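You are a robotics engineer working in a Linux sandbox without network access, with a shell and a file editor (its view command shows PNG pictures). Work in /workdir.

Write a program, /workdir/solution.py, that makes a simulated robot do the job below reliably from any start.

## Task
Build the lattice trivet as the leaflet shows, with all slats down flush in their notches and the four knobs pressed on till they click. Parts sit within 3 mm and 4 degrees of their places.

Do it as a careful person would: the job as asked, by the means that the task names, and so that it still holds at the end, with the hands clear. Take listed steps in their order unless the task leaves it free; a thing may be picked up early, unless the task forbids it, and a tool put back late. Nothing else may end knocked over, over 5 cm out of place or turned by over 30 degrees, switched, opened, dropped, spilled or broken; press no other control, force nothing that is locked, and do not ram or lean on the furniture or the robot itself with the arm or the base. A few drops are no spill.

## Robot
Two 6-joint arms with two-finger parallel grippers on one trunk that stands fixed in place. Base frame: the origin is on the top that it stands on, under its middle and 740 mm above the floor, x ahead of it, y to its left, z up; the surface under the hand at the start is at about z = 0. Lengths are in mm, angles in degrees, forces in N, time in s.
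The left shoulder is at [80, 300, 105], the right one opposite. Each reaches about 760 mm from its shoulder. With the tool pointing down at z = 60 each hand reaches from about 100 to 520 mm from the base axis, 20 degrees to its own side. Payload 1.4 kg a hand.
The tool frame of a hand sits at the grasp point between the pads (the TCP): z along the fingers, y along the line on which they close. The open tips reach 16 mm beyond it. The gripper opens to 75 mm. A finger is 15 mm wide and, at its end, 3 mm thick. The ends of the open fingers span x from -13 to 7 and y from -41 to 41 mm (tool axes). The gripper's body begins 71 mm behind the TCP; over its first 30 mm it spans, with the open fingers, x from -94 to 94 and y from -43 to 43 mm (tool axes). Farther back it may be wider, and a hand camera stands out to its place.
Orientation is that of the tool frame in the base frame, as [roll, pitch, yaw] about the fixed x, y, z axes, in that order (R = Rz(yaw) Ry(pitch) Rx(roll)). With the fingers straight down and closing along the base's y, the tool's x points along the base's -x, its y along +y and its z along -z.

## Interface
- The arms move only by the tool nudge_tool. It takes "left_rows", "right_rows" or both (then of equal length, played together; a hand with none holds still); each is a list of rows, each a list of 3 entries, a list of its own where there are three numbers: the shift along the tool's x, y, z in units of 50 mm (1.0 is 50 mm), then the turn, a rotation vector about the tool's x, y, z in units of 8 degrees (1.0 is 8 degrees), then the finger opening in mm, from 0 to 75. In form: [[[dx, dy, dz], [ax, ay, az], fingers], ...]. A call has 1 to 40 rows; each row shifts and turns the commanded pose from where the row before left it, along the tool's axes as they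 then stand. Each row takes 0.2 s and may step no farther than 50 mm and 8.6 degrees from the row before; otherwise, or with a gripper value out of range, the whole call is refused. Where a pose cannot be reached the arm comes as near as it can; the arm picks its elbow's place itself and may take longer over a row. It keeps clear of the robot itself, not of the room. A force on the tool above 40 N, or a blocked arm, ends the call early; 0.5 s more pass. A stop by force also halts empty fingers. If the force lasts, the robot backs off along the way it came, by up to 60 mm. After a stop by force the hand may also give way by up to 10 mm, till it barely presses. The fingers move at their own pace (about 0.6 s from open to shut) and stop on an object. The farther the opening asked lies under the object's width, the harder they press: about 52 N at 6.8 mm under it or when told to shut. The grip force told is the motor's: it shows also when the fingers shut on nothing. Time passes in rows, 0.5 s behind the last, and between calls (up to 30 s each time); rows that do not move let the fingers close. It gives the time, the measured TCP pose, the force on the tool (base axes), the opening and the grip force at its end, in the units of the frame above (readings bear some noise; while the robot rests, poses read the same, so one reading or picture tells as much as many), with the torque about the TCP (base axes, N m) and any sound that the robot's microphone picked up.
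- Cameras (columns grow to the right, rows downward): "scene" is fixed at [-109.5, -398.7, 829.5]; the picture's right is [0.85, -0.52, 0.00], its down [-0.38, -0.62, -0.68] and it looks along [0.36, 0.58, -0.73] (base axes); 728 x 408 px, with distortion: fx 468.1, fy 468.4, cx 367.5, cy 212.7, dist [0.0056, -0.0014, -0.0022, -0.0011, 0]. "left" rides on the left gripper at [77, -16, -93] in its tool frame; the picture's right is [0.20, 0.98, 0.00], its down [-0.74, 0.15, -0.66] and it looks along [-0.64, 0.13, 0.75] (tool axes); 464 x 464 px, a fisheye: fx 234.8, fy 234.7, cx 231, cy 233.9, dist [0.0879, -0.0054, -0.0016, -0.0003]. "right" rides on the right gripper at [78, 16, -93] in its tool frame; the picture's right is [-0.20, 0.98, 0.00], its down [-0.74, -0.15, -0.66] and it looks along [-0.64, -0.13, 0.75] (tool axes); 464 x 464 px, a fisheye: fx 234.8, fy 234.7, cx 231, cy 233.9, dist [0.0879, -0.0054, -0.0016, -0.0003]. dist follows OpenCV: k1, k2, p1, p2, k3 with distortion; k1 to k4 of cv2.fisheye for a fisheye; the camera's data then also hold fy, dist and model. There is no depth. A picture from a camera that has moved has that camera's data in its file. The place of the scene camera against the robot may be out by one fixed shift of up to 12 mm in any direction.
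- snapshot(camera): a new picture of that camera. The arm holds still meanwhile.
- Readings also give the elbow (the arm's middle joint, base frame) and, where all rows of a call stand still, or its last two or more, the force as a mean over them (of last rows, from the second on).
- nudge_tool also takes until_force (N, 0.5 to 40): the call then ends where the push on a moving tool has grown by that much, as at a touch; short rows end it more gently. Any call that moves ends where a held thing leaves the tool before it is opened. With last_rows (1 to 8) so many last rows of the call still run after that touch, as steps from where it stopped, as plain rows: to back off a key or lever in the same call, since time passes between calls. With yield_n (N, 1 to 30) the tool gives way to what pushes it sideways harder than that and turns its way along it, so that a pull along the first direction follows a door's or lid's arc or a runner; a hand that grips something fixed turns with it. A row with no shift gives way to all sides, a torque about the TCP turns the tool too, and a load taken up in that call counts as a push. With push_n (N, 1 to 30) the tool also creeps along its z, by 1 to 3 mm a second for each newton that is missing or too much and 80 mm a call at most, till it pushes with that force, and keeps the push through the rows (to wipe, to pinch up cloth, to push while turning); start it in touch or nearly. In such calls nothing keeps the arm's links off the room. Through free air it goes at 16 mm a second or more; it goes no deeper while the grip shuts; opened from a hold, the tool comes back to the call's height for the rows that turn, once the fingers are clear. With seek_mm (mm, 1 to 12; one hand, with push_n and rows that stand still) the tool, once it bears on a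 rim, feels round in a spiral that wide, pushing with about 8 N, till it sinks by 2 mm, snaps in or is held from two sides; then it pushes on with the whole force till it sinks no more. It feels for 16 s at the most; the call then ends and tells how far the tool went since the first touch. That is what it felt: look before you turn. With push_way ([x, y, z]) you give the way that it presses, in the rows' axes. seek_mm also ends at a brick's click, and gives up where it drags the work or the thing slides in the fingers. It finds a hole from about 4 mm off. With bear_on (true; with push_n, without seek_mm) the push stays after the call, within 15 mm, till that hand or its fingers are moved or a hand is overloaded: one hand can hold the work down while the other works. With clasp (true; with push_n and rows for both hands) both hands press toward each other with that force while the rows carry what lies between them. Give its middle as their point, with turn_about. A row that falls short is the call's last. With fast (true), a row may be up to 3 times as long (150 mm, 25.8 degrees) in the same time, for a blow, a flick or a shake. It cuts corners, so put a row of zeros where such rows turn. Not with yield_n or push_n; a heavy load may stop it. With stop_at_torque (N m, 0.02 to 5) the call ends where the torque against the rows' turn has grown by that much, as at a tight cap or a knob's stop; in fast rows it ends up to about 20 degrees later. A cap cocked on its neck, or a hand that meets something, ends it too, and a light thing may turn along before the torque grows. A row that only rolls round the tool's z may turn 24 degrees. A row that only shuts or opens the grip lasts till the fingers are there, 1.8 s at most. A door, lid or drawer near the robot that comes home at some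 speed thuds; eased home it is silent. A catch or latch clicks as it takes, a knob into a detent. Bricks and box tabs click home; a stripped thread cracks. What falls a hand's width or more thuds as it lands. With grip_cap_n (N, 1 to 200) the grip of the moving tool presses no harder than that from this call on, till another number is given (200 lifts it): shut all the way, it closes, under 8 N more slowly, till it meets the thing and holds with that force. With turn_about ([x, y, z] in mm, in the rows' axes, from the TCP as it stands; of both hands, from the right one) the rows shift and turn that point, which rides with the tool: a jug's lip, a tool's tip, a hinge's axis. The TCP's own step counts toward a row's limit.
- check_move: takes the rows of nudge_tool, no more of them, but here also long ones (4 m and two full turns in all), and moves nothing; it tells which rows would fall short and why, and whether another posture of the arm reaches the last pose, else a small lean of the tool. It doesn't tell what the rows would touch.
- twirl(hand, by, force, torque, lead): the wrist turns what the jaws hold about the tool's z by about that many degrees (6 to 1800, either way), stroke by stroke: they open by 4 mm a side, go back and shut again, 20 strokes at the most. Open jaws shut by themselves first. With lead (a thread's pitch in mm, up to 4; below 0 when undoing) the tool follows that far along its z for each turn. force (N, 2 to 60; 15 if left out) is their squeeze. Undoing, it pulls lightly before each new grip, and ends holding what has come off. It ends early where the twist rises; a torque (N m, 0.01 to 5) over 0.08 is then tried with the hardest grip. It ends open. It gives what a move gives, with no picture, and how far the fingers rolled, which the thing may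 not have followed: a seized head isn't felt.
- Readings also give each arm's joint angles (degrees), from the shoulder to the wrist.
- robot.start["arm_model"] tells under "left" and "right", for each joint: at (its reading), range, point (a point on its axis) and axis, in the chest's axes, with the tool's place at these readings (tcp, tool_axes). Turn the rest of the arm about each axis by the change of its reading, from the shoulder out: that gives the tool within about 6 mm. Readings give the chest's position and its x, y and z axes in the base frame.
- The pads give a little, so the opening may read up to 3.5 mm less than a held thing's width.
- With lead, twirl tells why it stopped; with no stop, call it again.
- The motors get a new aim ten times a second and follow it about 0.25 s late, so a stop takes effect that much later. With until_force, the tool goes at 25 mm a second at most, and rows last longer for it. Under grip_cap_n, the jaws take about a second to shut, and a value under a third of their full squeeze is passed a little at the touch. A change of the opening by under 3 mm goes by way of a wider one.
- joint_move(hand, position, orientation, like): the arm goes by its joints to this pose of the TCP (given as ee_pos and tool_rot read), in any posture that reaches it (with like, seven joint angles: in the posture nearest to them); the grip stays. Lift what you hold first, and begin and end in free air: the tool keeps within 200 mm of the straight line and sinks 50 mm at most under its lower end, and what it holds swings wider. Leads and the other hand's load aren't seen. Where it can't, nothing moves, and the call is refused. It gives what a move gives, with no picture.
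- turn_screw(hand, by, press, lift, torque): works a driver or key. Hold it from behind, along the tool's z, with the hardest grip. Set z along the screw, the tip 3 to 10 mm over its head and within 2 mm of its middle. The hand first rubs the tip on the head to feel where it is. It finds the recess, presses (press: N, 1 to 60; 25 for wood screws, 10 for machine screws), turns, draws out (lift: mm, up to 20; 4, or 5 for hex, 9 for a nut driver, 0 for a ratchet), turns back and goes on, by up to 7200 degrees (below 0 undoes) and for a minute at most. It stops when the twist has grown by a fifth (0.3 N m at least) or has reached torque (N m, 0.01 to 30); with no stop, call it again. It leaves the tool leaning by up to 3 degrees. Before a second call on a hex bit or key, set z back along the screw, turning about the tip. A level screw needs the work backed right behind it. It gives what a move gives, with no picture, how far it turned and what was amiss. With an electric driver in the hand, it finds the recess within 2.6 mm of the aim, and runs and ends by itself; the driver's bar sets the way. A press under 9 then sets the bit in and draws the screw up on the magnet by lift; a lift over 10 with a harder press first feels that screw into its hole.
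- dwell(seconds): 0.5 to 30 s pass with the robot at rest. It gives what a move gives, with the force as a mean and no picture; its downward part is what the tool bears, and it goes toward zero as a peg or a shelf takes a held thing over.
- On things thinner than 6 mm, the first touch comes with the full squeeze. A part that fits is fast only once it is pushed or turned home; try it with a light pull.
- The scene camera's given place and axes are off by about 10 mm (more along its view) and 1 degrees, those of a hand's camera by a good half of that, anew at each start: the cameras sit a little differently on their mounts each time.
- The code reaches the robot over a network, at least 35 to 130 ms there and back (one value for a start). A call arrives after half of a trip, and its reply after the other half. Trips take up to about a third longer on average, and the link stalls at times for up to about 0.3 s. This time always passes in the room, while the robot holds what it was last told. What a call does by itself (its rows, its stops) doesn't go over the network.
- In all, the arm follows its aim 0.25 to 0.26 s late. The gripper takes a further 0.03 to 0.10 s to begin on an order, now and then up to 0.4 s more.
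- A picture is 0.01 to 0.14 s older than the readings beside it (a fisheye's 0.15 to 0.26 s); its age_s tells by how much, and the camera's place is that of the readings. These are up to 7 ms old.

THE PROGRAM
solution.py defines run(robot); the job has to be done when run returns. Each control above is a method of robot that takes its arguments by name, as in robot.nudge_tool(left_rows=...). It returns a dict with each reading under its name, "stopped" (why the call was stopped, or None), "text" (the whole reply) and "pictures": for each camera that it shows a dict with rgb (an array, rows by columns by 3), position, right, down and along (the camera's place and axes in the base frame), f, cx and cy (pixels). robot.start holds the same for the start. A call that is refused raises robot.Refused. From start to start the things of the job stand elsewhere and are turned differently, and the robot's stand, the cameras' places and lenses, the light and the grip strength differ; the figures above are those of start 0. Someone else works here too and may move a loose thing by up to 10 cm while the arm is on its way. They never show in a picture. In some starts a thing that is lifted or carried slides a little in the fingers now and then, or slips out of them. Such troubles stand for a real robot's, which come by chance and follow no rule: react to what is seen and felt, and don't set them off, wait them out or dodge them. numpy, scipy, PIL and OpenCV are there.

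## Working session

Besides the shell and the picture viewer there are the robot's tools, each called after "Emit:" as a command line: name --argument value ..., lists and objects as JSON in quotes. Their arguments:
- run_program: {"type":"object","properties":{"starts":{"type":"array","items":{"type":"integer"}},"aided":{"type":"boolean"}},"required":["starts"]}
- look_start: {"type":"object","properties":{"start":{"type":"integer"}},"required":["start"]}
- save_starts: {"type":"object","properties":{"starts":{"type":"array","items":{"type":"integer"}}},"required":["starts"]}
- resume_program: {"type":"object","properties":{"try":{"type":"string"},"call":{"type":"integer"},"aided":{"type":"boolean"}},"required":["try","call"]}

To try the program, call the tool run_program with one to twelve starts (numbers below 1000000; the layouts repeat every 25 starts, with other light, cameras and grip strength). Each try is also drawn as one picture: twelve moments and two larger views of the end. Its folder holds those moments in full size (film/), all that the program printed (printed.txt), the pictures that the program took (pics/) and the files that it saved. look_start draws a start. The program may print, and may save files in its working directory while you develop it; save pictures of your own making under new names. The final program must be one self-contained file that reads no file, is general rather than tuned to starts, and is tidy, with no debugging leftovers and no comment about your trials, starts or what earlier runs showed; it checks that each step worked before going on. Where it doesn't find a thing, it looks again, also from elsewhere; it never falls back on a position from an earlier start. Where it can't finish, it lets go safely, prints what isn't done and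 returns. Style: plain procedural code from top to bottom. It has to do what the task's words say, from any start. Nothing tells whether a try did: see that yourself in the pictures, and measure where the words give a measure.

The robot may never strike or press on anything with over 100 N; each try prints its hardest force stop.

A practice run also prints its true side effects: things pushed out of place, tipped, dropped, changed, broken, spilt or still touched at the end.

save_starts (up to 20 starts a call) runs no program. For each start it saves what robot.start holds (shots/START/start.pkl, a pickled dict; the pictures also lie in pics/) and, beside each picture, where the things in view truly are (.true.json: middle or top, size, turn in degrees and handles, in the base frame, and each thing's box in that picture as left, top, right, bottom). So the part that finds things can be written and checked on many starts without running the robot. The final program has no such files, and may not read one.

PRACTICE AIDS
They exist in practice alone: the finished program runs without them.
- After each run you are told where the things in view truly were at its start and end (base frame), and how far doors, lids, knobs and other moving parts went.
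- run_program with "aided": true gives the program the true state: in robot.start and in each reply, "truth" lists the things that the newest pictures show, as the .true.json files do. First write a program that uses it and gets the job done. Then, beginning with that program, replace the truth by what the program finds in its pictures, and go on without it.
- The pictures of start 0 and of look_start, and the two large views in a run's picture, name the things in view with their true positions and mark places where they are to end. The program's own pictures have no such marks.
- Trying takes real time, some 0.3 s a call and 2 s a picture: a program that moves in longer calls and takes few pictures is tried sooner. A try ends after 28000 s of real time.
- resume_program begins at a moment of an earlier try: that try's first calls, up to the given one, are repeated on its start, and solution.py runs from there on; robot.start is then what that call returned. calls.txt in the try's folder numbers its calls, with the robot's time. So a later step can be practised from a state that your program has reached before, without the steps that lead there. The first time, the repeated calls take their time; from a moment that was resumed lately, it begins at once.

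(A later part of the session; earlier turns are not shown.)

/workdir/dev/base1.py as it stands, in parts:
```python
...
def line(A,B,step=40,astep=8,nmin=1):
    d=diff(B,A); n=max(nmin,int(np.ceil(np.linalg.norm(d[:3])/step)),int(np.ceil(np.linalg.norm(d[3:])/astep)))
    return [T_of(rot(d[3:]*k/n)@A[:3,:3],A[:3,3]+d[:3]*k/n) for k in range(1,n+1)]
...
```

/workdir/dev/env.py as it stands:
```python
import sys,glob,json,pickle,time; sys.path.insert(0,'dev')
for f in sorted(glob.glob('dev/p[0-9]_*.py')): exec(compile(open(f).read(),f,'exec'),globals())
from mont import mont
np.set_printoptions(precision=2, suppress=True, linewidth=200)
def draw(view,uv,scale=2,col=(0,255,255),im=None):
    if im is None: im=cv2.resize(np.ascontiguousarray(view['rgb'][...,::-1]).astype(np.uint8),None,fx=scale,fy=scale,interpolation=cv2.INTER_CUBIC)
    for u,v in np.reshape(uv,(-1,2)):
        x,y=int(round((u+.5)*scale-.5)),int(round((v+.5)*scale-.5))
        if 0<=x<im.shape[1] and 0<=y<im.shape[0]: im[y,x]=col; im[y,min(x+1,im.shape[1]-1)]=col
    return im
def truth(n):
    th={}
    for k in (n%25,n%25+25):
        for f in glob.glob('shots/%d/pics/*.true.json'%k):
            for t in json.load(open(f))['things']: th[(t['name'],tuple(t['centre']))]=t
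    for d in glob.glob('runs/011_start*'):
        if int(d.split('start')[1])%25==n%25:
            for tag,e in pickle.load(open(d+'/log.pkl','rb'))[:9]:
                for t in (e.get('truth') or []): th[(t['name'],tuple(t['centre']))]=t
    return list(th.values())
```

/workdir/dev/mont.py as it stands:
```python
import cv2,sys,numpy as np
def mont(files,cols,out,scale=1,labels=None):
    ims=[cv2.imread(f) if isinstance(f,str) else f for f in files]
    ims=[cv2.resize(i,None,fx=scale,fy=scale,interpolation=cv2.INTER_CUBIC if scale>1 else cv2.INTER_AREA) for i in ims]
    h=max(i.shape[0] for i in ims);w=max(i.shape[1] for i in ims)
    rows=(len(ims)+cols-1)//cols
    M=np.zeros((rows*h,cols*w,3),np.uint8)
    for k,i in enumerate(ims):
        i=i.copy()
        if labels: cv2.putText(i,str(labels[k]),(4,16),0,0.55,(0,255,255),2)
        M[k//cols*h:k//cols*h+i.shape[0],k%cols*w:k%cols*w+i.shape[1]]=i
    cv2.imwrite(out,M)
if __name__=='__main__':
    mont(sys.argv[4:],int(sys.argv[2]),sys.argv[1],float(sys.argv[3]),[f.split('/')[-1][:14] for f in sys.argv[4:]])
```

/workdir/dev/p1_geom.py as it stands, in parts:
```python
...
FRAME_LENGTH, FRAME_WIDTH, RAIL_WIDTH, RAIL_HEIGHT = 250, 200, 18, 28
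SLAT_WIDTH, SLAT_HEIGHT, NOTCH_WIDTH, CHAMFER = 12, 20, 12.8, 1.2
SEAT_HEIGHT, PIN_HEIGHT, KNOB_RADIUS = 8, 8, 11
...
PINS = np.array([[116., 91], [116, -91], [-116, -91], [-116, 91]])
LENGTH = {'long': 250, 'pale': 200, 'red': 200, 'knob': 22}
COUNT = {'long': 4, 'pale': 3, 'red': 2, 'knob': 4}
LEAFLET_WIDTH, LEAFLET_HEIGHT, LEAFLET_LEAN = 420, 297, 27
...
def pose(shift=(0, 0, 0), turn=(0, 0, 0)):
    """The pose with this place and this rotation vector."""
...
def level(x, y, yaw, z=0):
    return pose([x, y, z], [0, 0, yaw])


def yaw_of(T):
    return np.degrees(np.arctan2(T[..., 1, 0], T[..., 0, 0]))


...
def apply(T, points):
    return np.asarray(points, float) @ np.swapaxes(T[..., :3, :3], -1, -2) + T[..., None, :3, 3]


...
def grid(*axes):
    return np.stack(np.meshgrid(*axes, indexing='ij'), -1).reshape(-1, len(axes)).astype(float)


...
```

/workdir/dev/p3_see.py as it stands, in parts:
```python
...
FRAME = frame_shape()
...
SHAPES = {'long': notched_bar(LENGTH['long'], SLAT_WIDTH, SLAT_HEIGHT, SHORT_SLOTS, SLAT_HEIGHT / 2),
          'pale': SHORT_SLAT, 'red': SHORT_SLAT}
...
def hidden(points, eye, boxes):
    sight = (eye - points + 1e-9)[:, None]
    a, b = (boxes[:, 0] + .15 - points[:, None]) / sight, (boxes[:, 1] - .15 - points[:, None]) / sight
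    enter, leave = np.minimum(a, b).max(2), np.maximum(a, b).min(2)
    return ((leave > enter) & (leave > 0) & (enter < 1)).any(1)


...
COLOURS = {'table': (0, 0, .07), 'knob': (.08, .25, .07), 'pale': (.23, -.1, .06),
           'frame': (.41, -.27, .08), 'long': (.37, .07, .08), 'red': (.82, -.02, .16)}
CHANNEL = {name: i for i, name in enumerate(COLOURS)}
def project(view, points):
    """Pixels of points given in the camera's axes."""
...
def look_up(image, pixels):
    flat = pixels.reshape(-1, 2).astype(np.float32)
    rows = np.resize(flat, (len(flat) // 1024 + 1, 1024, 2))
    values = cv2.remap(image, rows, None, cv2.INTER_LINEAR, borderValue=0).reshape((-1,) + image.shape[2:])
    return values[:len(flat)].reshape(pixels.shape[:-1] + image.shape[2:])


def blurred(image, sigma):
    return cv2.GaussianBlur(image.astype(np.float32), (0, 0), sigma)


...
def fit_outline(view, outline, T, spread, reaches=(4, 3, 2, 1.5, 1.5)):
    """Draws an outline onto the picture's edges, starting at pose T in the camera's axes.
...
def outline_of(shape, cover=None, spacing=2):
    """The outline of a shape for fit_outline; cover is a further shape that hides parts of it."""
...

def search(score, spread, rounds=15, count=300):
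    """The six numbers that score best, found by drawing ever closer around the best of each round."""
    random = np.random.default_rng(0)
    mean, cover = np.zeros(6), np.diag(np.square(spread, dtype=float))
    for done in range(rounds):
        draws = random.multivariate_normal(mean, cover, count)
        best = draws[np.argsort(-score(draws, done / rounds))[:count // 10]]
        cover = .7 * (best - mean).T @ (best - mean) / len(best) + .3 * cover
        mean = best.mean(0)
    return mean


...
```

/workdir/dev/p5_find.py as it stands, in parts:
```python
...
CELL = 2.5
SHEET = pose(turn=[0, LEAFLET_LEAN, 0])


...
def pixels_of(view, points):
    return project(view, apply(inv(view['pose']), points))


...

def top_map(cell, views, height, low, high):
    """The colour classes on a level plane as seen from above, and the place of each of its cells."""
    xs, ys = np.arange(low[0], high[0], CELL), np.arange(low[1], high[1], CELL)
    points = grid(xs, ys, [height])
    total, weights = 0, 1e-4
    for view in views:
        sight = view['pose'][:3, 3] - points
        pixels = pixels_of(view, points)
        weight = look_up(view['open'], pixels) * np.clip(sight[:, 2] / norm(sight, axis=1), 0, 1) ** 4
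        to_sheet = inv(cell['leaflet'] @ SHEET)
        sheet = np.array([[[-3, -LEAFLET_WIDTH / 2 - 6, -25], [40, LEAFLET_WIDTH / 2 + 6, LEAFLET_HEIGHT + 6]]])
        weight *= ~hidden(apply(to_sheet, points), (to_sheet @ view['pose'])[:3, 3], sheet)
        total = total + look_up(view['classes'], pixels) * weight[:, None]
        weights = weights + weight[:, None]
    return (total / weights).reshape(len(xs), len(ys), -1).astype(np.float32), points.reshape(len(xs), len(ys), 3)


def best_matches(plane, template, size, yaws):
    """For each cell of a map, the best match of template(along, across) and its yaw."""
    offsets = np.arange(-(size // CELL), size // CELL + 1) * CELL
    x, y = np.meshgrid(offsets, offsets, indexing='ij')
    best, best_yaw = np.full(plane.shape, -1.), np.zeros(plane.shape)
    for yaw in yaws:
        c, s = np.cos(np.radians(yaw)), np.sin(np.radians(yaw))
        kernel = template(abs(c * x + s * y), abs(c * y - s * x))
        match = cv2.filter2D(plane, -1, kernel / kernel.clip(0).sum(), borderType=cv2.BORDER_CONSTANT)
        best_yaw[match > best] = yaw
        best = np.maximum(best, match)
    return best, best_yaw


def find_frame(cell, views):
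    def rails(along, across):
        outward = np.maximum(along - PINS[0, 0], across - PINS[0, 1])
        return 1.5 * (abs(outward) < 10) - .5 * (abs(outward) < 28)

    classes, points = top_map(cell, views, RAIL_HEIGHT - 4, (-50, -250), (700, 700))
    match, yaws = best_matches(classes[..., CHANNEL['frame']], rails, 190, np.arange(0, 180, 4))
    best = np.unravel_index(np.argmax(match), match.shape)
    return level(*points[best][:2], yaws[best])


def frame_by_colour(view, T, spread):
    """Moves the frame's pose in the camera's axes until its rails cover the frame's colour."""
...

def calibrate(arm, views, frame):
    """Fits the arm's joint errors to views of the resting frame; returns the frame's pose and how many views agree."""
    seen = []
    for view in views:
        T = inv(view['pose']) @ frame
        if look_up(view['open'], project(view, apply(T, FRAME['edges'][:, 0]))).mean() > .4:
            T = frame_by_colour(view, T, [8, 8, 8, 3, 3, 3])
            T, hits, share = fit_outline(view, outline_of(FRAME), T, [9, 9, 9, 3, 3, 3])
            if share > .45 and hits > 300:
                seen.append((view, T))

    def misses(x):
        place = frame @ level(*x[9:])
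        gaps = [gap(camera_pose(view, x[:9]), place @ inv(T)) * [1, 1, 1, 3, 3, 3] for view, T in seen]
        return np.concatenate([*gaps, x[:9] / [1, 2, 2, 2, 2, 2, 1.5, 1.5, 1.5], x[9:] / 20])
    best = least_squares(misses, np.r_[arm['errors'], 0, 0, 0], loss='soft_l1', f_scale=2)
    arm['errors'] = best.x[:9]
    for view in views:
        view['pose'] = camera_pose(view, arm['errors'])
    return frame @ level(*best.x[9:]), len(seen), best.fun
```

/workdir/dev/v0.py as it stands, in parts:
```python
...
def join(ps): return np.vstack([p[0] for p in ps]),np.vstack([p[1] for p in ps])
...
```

View /workdir/dev/a.png

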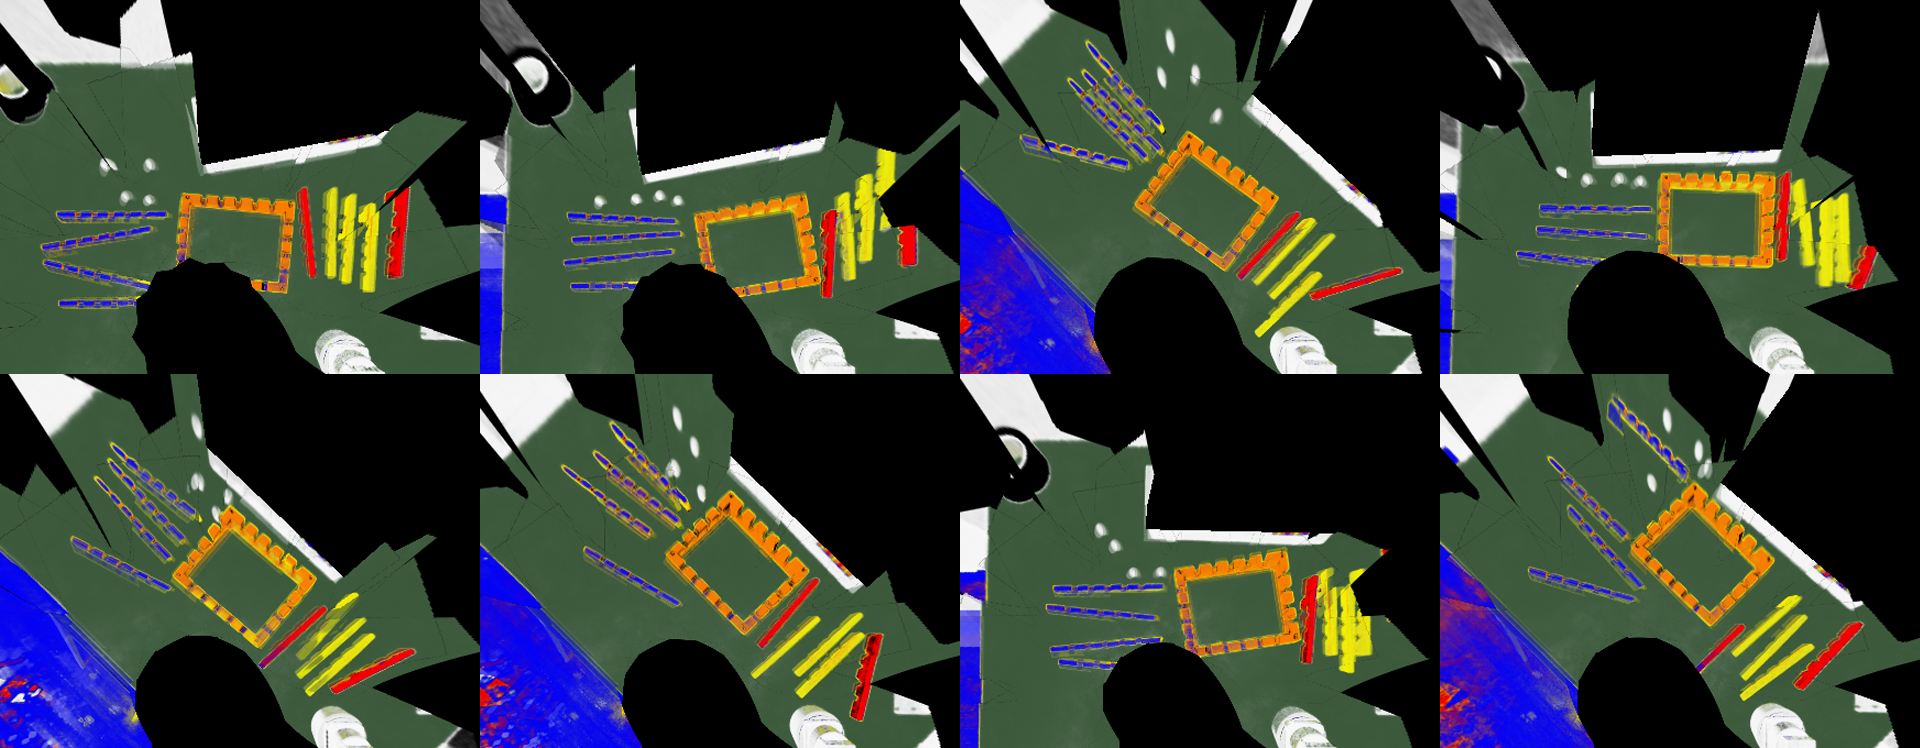

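```bash
cd /workdir; python3 - <<'E'
s=open('dev/p5_find.py').read()
a=s.index("def top_map("); b=s.index("def best_matches(")
s=s[:a]+'''def add_to_map(cell, view, fresh=True):
    """Lays a view onto the map, which holds the colour classes at the height of a slat's top as seen from above.

    Steep views count most, and a fresh one outweighs the older ones.
    """
    eye, points = view['pose'][:3, 3], MAP.reshape(-1, 3)
    pixels = pixels_of(view, points)
    weight = look_up(view['open'], pixels) * np.clip((eye[2] - SLAT_HEIGHT) / norm(eye - points, axis=1), 0, 1) ** 4
    to_sheet = inv(cell['leaflet'] @ SHEET)
    on_table = eye + (points - eye) * eye[2] / (eye[2] - SLAT_HEIGHT)
    weight *= ~hidden(apply(to_sheet, on_table), (to_sheet @ view['pose'])[:3, 3], LEAFLET_BOX[None] + [[-4], [4]])
    classes = look_up(view['classes'], pixels)
    classes[:, CHANNEL['knob']] *= np.clip(look_up(view['bright'], pixels) * 2 + 2, 0, 1)
    weight = weight.reshape(MAP.shape[:2] + (1,))
    old = np.minimum(cell['weight'], .08) if fresh else cell['weight']
    cell['map'] = ((old * cell['map'] + weight * classes.reshape(cell['map'].shape)) / (old + weight + 1e-9)).astype(np.float32)
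    cell['weight'] = old + weight


def clear_map(cell):
    cell['map'] = np.zeros(MAP.shape[:2] + (len(COLOURS),), np.float32)
    cell['weight'] = np.zeros(MAP.shape[:2] + (1,))


def footprint(T, half_length, half_width):
    """The cells of the map inside a rectangle."""
    local = apply(level(*T[:2, 3], yaw_of(T)) @ np.eye(4), [[0, 0, 0]])
    local = apply(inv(level(*T[:2, 3], yaw_of(T))), MAP)
    return (abs(local[..., 0]) < half_length) & (abs(local[..., 1]) < half_width)


'''.replace("    local = apply(level(*T[:2, 3], yaw_of(T)) @ np.eye(4), [[0, 0, 0]])\n","")+s[b:]
s=s.replace("""SHEET = pose(turn=[0, LEAFLET_LEAN, 0])
""","""MAP = np.stack(np.meshgrid(np.arange(-100, 830, CELL), np.arange(-400, 800, CELL), SLAT_HEIGHT, indexing='ij'), -1)[:, :, 0]
SHEET = pose(turn=[0, LEAFLET_LEAN, 0])
LEAFLET_BOX = np.array([[0, -LEAFLET_WIDTH / 2, 0], [120, LEAFLET_WIDTH / 2, LEAFLET_HEIGHT]])
""")
a=s.index("def find_frame("); b=s.index("def calibrate(")
s=s[:a]+'''def find_frame(cell):
    def rails(along, across):
        outward = np.maximum(along - PINS[0, 0], across - PINS[0, 1])
        return 1.5 * (abs(outward) < 10) - .5 * (abs(outward) < 28)

    match, yaws = best_matches(cell['map'][..., CHANNEL['frame']], rails, 190, np.arange(0, 180, 4))
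    best = np.unravel_index(np.argmax(match), match.shape)
    return level(*MAP[best][:2], yaws[best])


def find_parts(cell, kind):
    """The loose parts of a kind that the map shows, the plainest first."""
    half = LENGTH[kind] / 2

    def slat(along, across):
        return 1.5 * (along < half) * (across < 6) - .5 * (along < half + 15) * (across < 16)

    def knob(along, across):
        return 1.15 * (np.hypot(along, across) < 9) - .15 * (np.hypot(along, across) < 30)

    plane = cell['map'][..., CHANNEL[kind]] - .3 * cell['map'][..., CHANNEL['table']]
    if kind == 'long':
        plane = plane + .5 * cell['map'][..., CHANNEL['frame']]
    plane[footprint(cell['frame'], FRAME_LENGTH / 2 + 3, FRAME_WIDTH / 2 + 3)] = -.3
    if kind == 'knob':
        match, yaws = best_matches(plane, knob, 30, [0])
    else:
        match, yaws = best_matches(plane, slat, half + 20, np.arange(0, 180, 2.5))
    nearby = blurred(cell['map'][..., CHANNEL['table']], 35 / CELL)
    match[nearby < .2] = 0
    parts = []
    while match.max() > .4 and len(parts) < 7:
        best = np.unravel_index(np.argmax(match), match.shape)
        T = level(*MAP[best][:2], yaws[best])
        spine = apply(T, grid(np.linspace(-half, half, 20), [0], [0]))
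        if all(np.mean(norm(spine[:, None] - part['spine'], axis=2).min(1) < 14) < .25 for part in parts):
            parts.append({'kind': kind, 'pose': T, 'match': match[best], 'spine': spine})
        match[footprint(T, half * .6 + 14, 16)] = 0
    return parts


def fit_colour(view, kind, T, spread, pivot):
    """Moves a pose in the camera's axes, along and about the pivot's axes, until the thing covers its colour."""
    eye = inv(T)[:3, 3]
    if kind == 'knob':
        ball, ways = ball_outline(eye)
        rim = ball - [0, 0, KNOB_RADIUS]
        inside, outside = np.vstack([ball - rim * .15, ball - rim * .5]), ball + rim * .2
    else:
        boxes = (FRAME if kind == 'frame' else SHAPES[kind])['boxes']
        far, top = boxes[:, 1].max(0), boxes[:, 1, 2].max() - .5
        step = (4, 4) if kind == 'frame' else (4, 1.5)
        points = grid(*[np.arange(-far[i] - 14.3, far[i] + 15, step[i]) for i in (0, 1)], [top])
        covered = hidden(eye + (points - eye) * eye[2] / (eye[2] - top), eye, boxes)
        inside = points[((points[:, None] > boxes[:, 0]) & (points[:, None] < boxes[:, 1])).all(2).any(1)]
        outside = points[~covered & ((abs(points[:, :2]) > far[:2] - RAIL_WIDTH - 15).any(1))]
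    points, weights = apply(inv(pivot) @ T, np.vstack([inside, outside])), np.r_[[1] * len(inside), [-.5] * len(outside)]
    colour = 2 * view['classes'][..., CHANNEL[kind]] - view['open']
    planes = [blurred(colour, sigma) for sigma in (4, 2.5, 1.2)]

    def score(draws, progress):
        moved = apply(pivot @ pose(draws[:, :3], draws[:, 3:]), points)
        return look_up(planes[int(progress * 3)], project(view, moved)) @ weights
    change = search(score, spread, count=40 * np.count_nonzero(spread))
    return pivot @ pose(change[:3], change[3:]) @ inv(pivot) @ T


def colour_share(view, kind, T):
    """Which share of a thing's top shows its colour, and which share of that top is in the picture."""
    if kind == 'knob':
        points = (ball_outline(inv(T)[:3, 3])[0] + [0, 0, KNOB_RADIUS]) / 2
    else:
        boxes = (FRAME if kind == 'frame' else SHAPES[kind])['boxes']
        tops = boxes[boxes[:, 1, 2] == boxes[:, 1, 2].max()]
        points = np.vstack([low + (high - low) * grid(np.linspace(.15, .85, max(3, int(high[0] - low[0]) // 6)), [.3, .7], [1])
                            for low, high in tops])
    pixels = project(view, apply(T, points))
    seen = look_up(view['open'], pixels)
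    return look_up(view['classes'][..., CHANNEL[kind]], pixels).sum() / (seen.sum() + 1e-6), seen.mean()


def measure(view, kind, T, rough, fine, cover=None):
    """The pose of a part in a picture, or None if it isn't near T. rough and fine tell how far T may be off."""
    T = inv(view['pose']) @ T
    if np.any(rough):
        T = fit_colour(view, kind, T, rough, T)
    outline = ball_outline if kind == 'knob' else outline_of(SHAPES[kind], cover)
    T, hits, share = fit_outline(view, outline, T, fine)
    colour, seen = colour_share(view, kind, T)
    good = hits > 12 and share > .35 and colour > .55 and seen > .15
    return view['pose'] @ T if good else None


'''+s[b:]
s=s.replace("T = frame_by_colour(view, T, [8, 8, 8, 3, 3, 3])","T = fit_colour(view, 'frame', T, [8, 8, 8, 3, 3, 3], np.eye(4))")
open('dev/p5_find.py','w').write(s)
s=open('dev/p3_see.py').read()
s=s.replace('''def search(score''','''def ball_outline(eye):
    """The outline of a knob for fit_outline."""
    sight = eye - [0, 0, KNOB_RADIUS]
    ahead, sine = sight / norm(sight), KNOB_RADIUS / norm(sight)
    across = np.cross(ahead, [0, 1, 0]) / norm(np.cross(ahead, [0, 1, 0]))
    angles = np.linspace(0, 2 * np.pi, 72, endpoint=False)[:, None]
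    spokes = np.cos(angles) * across + np.sin(angles) * np.cross(ahead, across)
    return KNOB_RADIUS * (spokes * np.sqrt(1 - sine ** 2) + ahead * sine + [0, 0, 1]), np.cross(ahead, spokes)


def search(score''')
open('dev/p3_see.py','w').write(s)
E
cat > dev/t11.py <<'E'
exec(open('dev/env.py').read())
def map_image(cell,parts=()):
    im=(cell['map']@np.array([[60,90,60],[255,255,255],[0,255,255],[0,128,255],[255,0,0],[0,0,255]],np.float32)).astype(np.uint8)
    for p in parts:
        a,b=[tuple(int(v) for v in np.round((x[:2]-MAP[0,0,:2])/CELL)[::-1]) for x in p['spine'][[0,-1]]]
        cv2.line(im,a,b,(255,0,255),1); cv2.circle(im,a,2,(0,0,0),-1); cv2.circle(im,b,2,(0,0,0),-1)
    return np.ascontiguousarray(im[::-1,::-1])
if __name__=='__main__':
  out=pickle.load(open('dev/cal.pkl','rb')); ims=[]
  for n,(cell,A,V) in out.items():
    t=time.time(); clear_map(cell)
    for v in V: add_to_map(cell,v,False)
    t1=time.time(); parts=[p for k in COUNT for p in find_parts(cell,k)]
    print(n,round(t1-t,1),round(time.time()-t1,1),' '.join('%s%.2f'%(p['kind'][0],p['match']) for p in parts))
    ims.append(map_image(cell,parts))
  mont(ims,4,'dev/a.png',1.0)
E
python3 dev/t11.py
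```

```text
0 1.2 4.5 l0.72 l0.72 l0.68 l0.66 l0.55 p0.65 p0.57 p0.53 r0.86 r0.61 k0.98 k0.97 k0.96 k0.84 k0.75 k0.66 k0.58
110 1.1 4.2 l0.82 l0.80 l0.80 l0.79 l0.60 l0.49 l0.47 p0.60 p0.51 r0.75 k1.14 k1.12 k1.11 k1.08 k0.68 k0.56
13 1.2 4.8 l0.63 l0.59 l0.59 l0.57 p0.85 p0.79 p0.78 r0.94 r0.87 k0.98 k0.95 k0.94 k0.90 k0.65 k0.65 k0.59
21 1.2 4.3 l0.74 l0.71 l0.54 l0.44 p0.52 p0.52 p0.49 r0.72 k1.15 k1.03 k0.97 k0.97 k0.64 k0.51 k0.46
22 1.1 4.6 l0.66 l0.63 l0.62 l0.55 l0.49 p0.70 p0.65 r0.89 r0.86 k0.97 k0.91 k0.78 k0.77 k0.63 k0.56 k0.54
224 1.1 4.5 l0.72 l0.64 l0.56 l0.53 l0.51 p0.92 p0.75 p0.64 r0.95 r0.72 k1.03 k0.94 k0.89 k0.80 k0.66 k0.63 k0.60
305 1.2 4.1 l0.79 l0.78 l0.76 l0.45 l0.40 p0.44 p0.44 r0.71 k1.01 k1.01 k1.00 k0.97 k0.65 k0.65 k0.62
420 1.1 3.9 l0.72 l0.66 l0.58 l0.51 p0.87 p0.80 p0.76 p0.44 r0.74 r0.65 k1.01 k0.94 k0.92 k0.66 k0.65 k0.56 k0.51
```

View /workdir/dev/a.png

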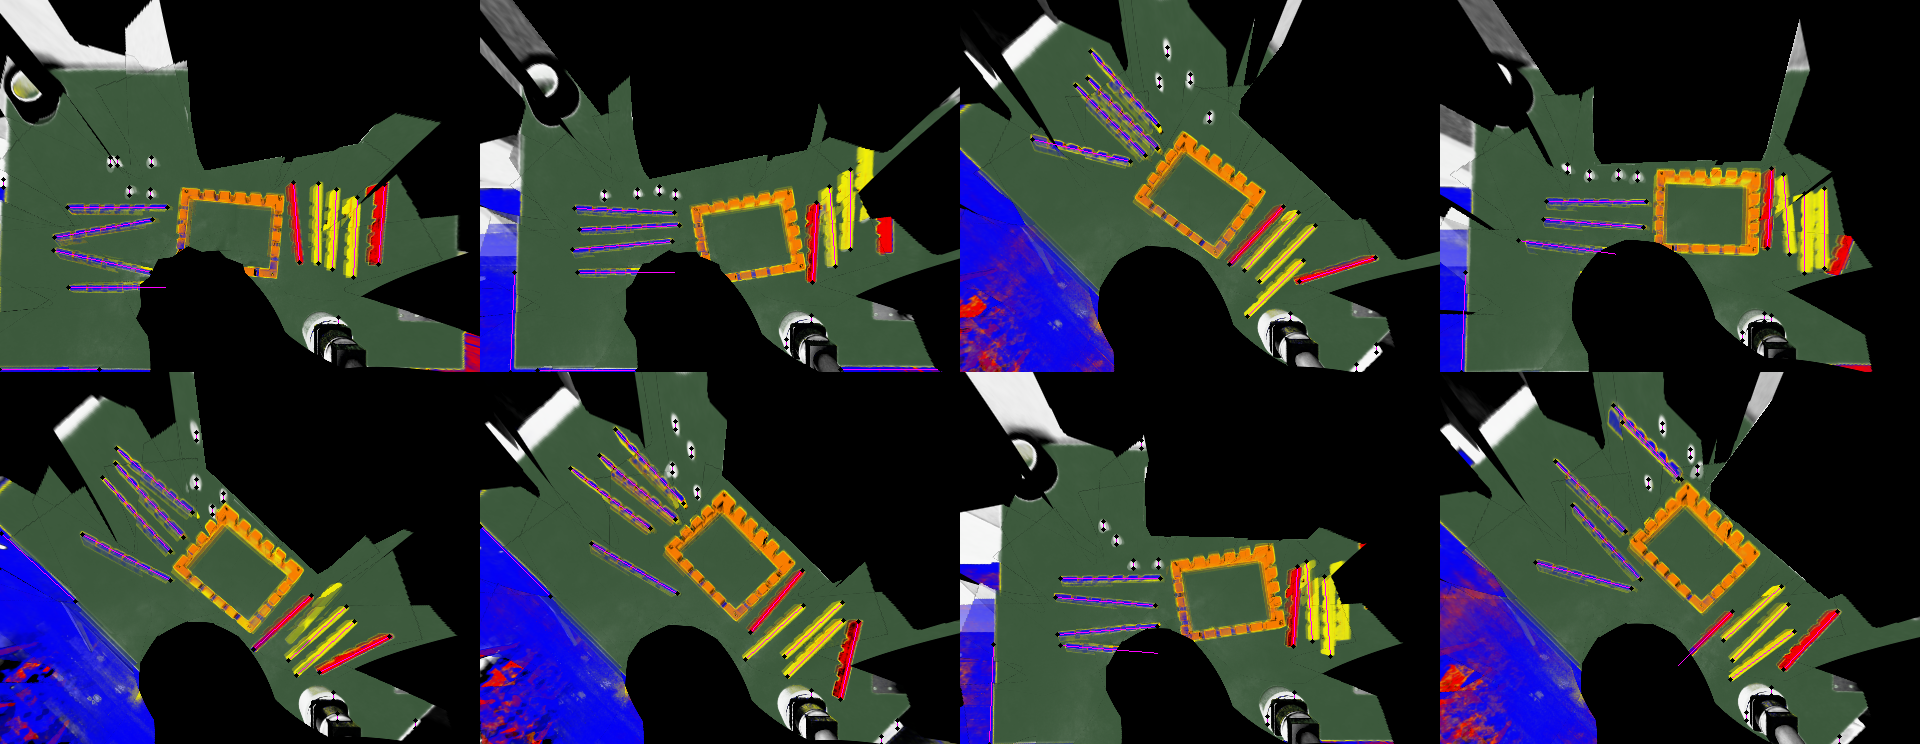

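```bash
cd /workdir; ls; ls dev; cat dev/p1_geom.py dev/p2_arm.py
```

```text
dev
pics
runs
shots
solution.py
start0
X0.pkl
a.png
a0.png
a22.png
a5.png
b.png
base0.py
base1.py
cal.pkl
dbg.py
env.py
fit0.pkl
lay.py
mont.py
p1_geom.py
p2_arm.py
p3_see.py
p4_move.py
p5_find.py
plot.py
t1.py
t10.py
t11.py
t2.py
t3.py
t4.py
t5.py
t6.py
t7.py
t8.py
t9.py
tour0.pkl
tour22.pkl
tour5.pkl
v0.py
x_survey.py
"""Builds the lattice trivet: four long slats, three pale and two red short slats, four corner knobs.

Lengths are in mm and angles in degrees. A pose is a 4 x 4 matrix; most helpers also take stacks of them.
A slat's own x runs along it, and the origin of every part lies under its middle.
"""
import cv2
import numpy as np
from numpy.linalg import inv, norm
from scipy.optimize import least_squares
from scipy.spatial.transform import Rotation

FRAME_LENGTH, FRAME_WIDTH, RAIL_WIDTH, RAIL_HEIGHT = 250, 200, 18, 28
SLAT_WIDTH, SLAT_HEIGHT, NOTCH_WIDTH, CHAMFER = 12, 20, 12.8, 1.2
SEAT_HEIGHT, PIN_HEIGHT, KNOB_RADIUS = 8, 8, 11
LONG_SLOTS = np.array([-54., -18, 18, 54])
SHORT_SLOTS = np.array([-76., -38, 0, 38, 76])
PINS = np.array([[116., 91], [116, -91], [-116, -91], [-116, 91]])
LENGTH = {'long': 250, 'pale': 200, 'red': 200, 'knob': 22}
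COUNT = {'long': 4, 'pale': 3, 'red': 2, 'knob': 4}
LEAFLET_WIDTH, LEAFLET_HEIGHT, LEAFLET_LEAN = 420, 297, 27


class Trouble(Exception):
    """A step did not work out."""


# ---------------------------------------------------------------- poses

def pose(shift=(0, 0, 0), turn=(0, 0, 0)):
    """The pose with this place and this rotation vector."""
    shift, turn = np.asarray(shift, float), np.asarray(turn, float)
    T = np.zeros(np.broadcast_shapes(shift.shape, turn.shape)[:-1] + (4, 4))
    matrices = Rotation.from_rotvec(np.radians(turn.reshape(-1, 3))).as_matrix()
    T[..., :3, :3] = matrices.reshape(turn.shape[:-1] + (3, 3))
    T[..., :3, 3] = shift
    T[..., 3, 3] = 1
    return T


def pose_of_axes(position, axes):
    return pose(position, np.degrees(Rotation.from_matrix(np.transpose(axes)).as_rotvec()))


def level(x, y, yaw, z=0):
    return pose([x, y, z], [0, 0, yaw])


def yaw_of(T):
    return np.degrees(np.arctan2(T[..., 1, 0], T[..., 0, 0]))


def wrap(angle, period=360):
    return (angle + period / 2) % period - period / 2


def apply(T, points):
    return np.asarray(points, float) @ np.swapaxes(T[..., :3, :3], -1, -2) + T[..., None, :3, 3]


def gap(A, B=np.eye(4)):
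    """The shift and the rotation vector that lead from pose B to pose A."""
    turn = A[..., :3, :3] @ np.swapaxes(B[..., :3, :3], -1, -2)
    vector = Rotation.from_matrix(turn.reshape(-1, 3, 3)).as_rotvec().reshape(turn.shape[:-1])
    return np.concatenate([A[..., :3, 3] - B[..., :3, 3], np.degrees(vector)], -1)


def grid(*axes):
    return np.stack(np.meshgrid(*axes, indexing='ij'), -1).reshape(-1, len(axes)).astype(float)


DOWN = pose(turn=[0, 180, 0])
HALF_TURN = pose(turn=[0, 0, 180])


# ---------------------------------------------------------------- arm model

JOINTS = [0, 1, 3, 4, 5, 6]
TIP = 16
FINGER_Z = np.array([16., 8, -4, -12, -25, -50])
FINGER_THICKNESS = np.array([2.5, 4.1, 6.1, 7.8, 13.2, 23.6])
FINGER_FRONT = 7
FINGER_BACK = np.array([-3.9, -11.4, -21, -26, -35, -55])


def make_arm(start, name):
    model, chest = start['arm_model'][name], np.array(start['chest position'])
    axes = np.array(model['axis'])[JOINTS]
    arm = {'name': name, 'zero': np.array(model['at'])[JOINTS], 'range': np.array(model['range'])[JOINTS],
           'point': np.array(model['point'])[JOINTS] + chest, 'axis': axes / norm(axes, axis=1)[:, None],
           'tool': pose_of_axes(model['tcp'] + chest, model['tool_axes']),
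           'errors': np.zeros(9), 'lag': np.array([[.5, .7, .9, .7, .7, .7]] * 2), 'views': [],
           'opening': 75, 'load': None}
    take_reading(arm, start)
    arm['aim'] = arm['read']
    arm['rest'] = arm['goal'] = arm['q']
    arm['camera'] = arm['given camera'] = inv(arm['read']) @ given_camera(start['pictures'][name])
    return arm


def given_camera(picture):
    return pose_of_axes(picture['position'], [picture['right'], picture['down'], picture['along']])


def links(arm, q):
    """How each link has moved from where the arm model gives it."""
    moves, T = [], np.eye(4)
    for i, (point, axis) in enumerate(zip(arm['point'], arm['axis'])):
        T = T @ pose(point, (q[..., i, None] - arm['zero'][i]) * axis) @ pose(-point)
        moves.append(T)
    return np.stack(moves, -3)


def tool_pose(arm, q):
    return links(arm, q)[..., 5, :, :] @ arm['tool']


def pose_and_jacobian(arm, q):
    moves = links(arm, q)
    T = moves[..., 5, :, :] @ arm['tool']
    axes = (moves[..., :3, :3] @ arm['axis'][..., None])[..., 0]
    points = apply(moves, arm['point'][:, None])[..., 0, :]
    swing = np.radians(np.cross(axes, T[..., None, :3, 3] - points))
    return T, np.swapaxes(np.concatenate([swing, axes], -1), -1, -2)


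def bearing(arm, point):
    offset = point[..., :2] - arm['point'][0, :2]
    return np.degrees(np.arctan2(offset[..., 1], offset[..., 0]))


def distance(arm, point):
    return norm(point[..., :2] - arm['point'][0, :2], axis=-1)


def solve(arm, T, q=None):
    """The joint angles for tool pose T, and by how many degrees they keep off the joints' ends (below 0: out of reach)."""
    if q is None:
        q = np.zeros(T.shape[:-2] + (6,)) + [0, 15, 90, 60, 90, 0]
        q[..., 0] = -bearing(arm, T[..., :3, 3])
        q[..., 5] = wrap(yaw_of(T) + 180 + q[..., 0])
    for _ in range(40):
        now, J = pose_and_jacobian(arm, q)
        miss = gap(T, now)
        if abs(miss).max() < 1e-3:
            break
        Jt = np.swapaxes(J, -1, -2)
        step = np.linalg.solve(Jt @ J + 1e-3 * np.eye(6), Jt @ miss[..., None])[..., 0]
        q = q + step / np.maximum(1, abs(step).max(-1, keepdims=True) / 15)
        q[..., 2] = np.maximum(q[..., 2], 1)
    spare = np.minimum(q - arm['range'][:, 0], arm['range'][:, 1] - q).min(-1)
    return q, np.where(abs(miss).max(-1) < .1, spare, -1)


def joint_errors(arm, q, errors=None):
    """True minus read joint angles: a fixed offset each, and sag that grows with the lever."""
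    errors = arm['errors'] if errors is None else errors
    lever = pose_and_jacobian(arm, q)[1][..., 2, :] / 5
    return errors[:6] + np.r_[0, errors[6:], 0, 0] * lever


def take_reading(arm, reply):
    name = arm['name']
    turn = Rotation.from_euler('xyz', reply[name + '_tool_rot'], degrees=True)
    arm['read'] = pose(reply[name + '_ee_pos'], np.degrees(turn.as_rotvec()))
    arm['read q'] = solve(arm, arm['read'], np.array(reply[name + '_joint angles'])[JOINTS])[0]
    arm['q'] = arm['read q'] + joint_errors(arm, arm['read q'])
    arm['pose'] = tool_pose(arm, arm['q'])
    arm['width'] = reply[name + '_grip_width']


def motor_angles(arm, q):
    return q - joint_errors(arm, q - joint_errors(arm, q))


def polar_pose(arm, azimuth, radius, height, roll=0, lean=0):
    """A tool pose given from the arm's own axis; a lean points the fingers outwards."""
    azimuth, radius, height, roll, lean = np.broadcast_arrays(azimuth, radius, height, roll, lean)
    nil = 0 * azimuth
    return (pose(arm['point'][0] * [1, 1, 0], np.stack([nil, nil, azimuth], -1))
            @ pose(np.stack([radius, nil, height], -1), np.stack([nil, -lean, nil], -1))
            @ pose(turn=np.stack([nil, nil, roll], -1)) @ DOWN)
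```

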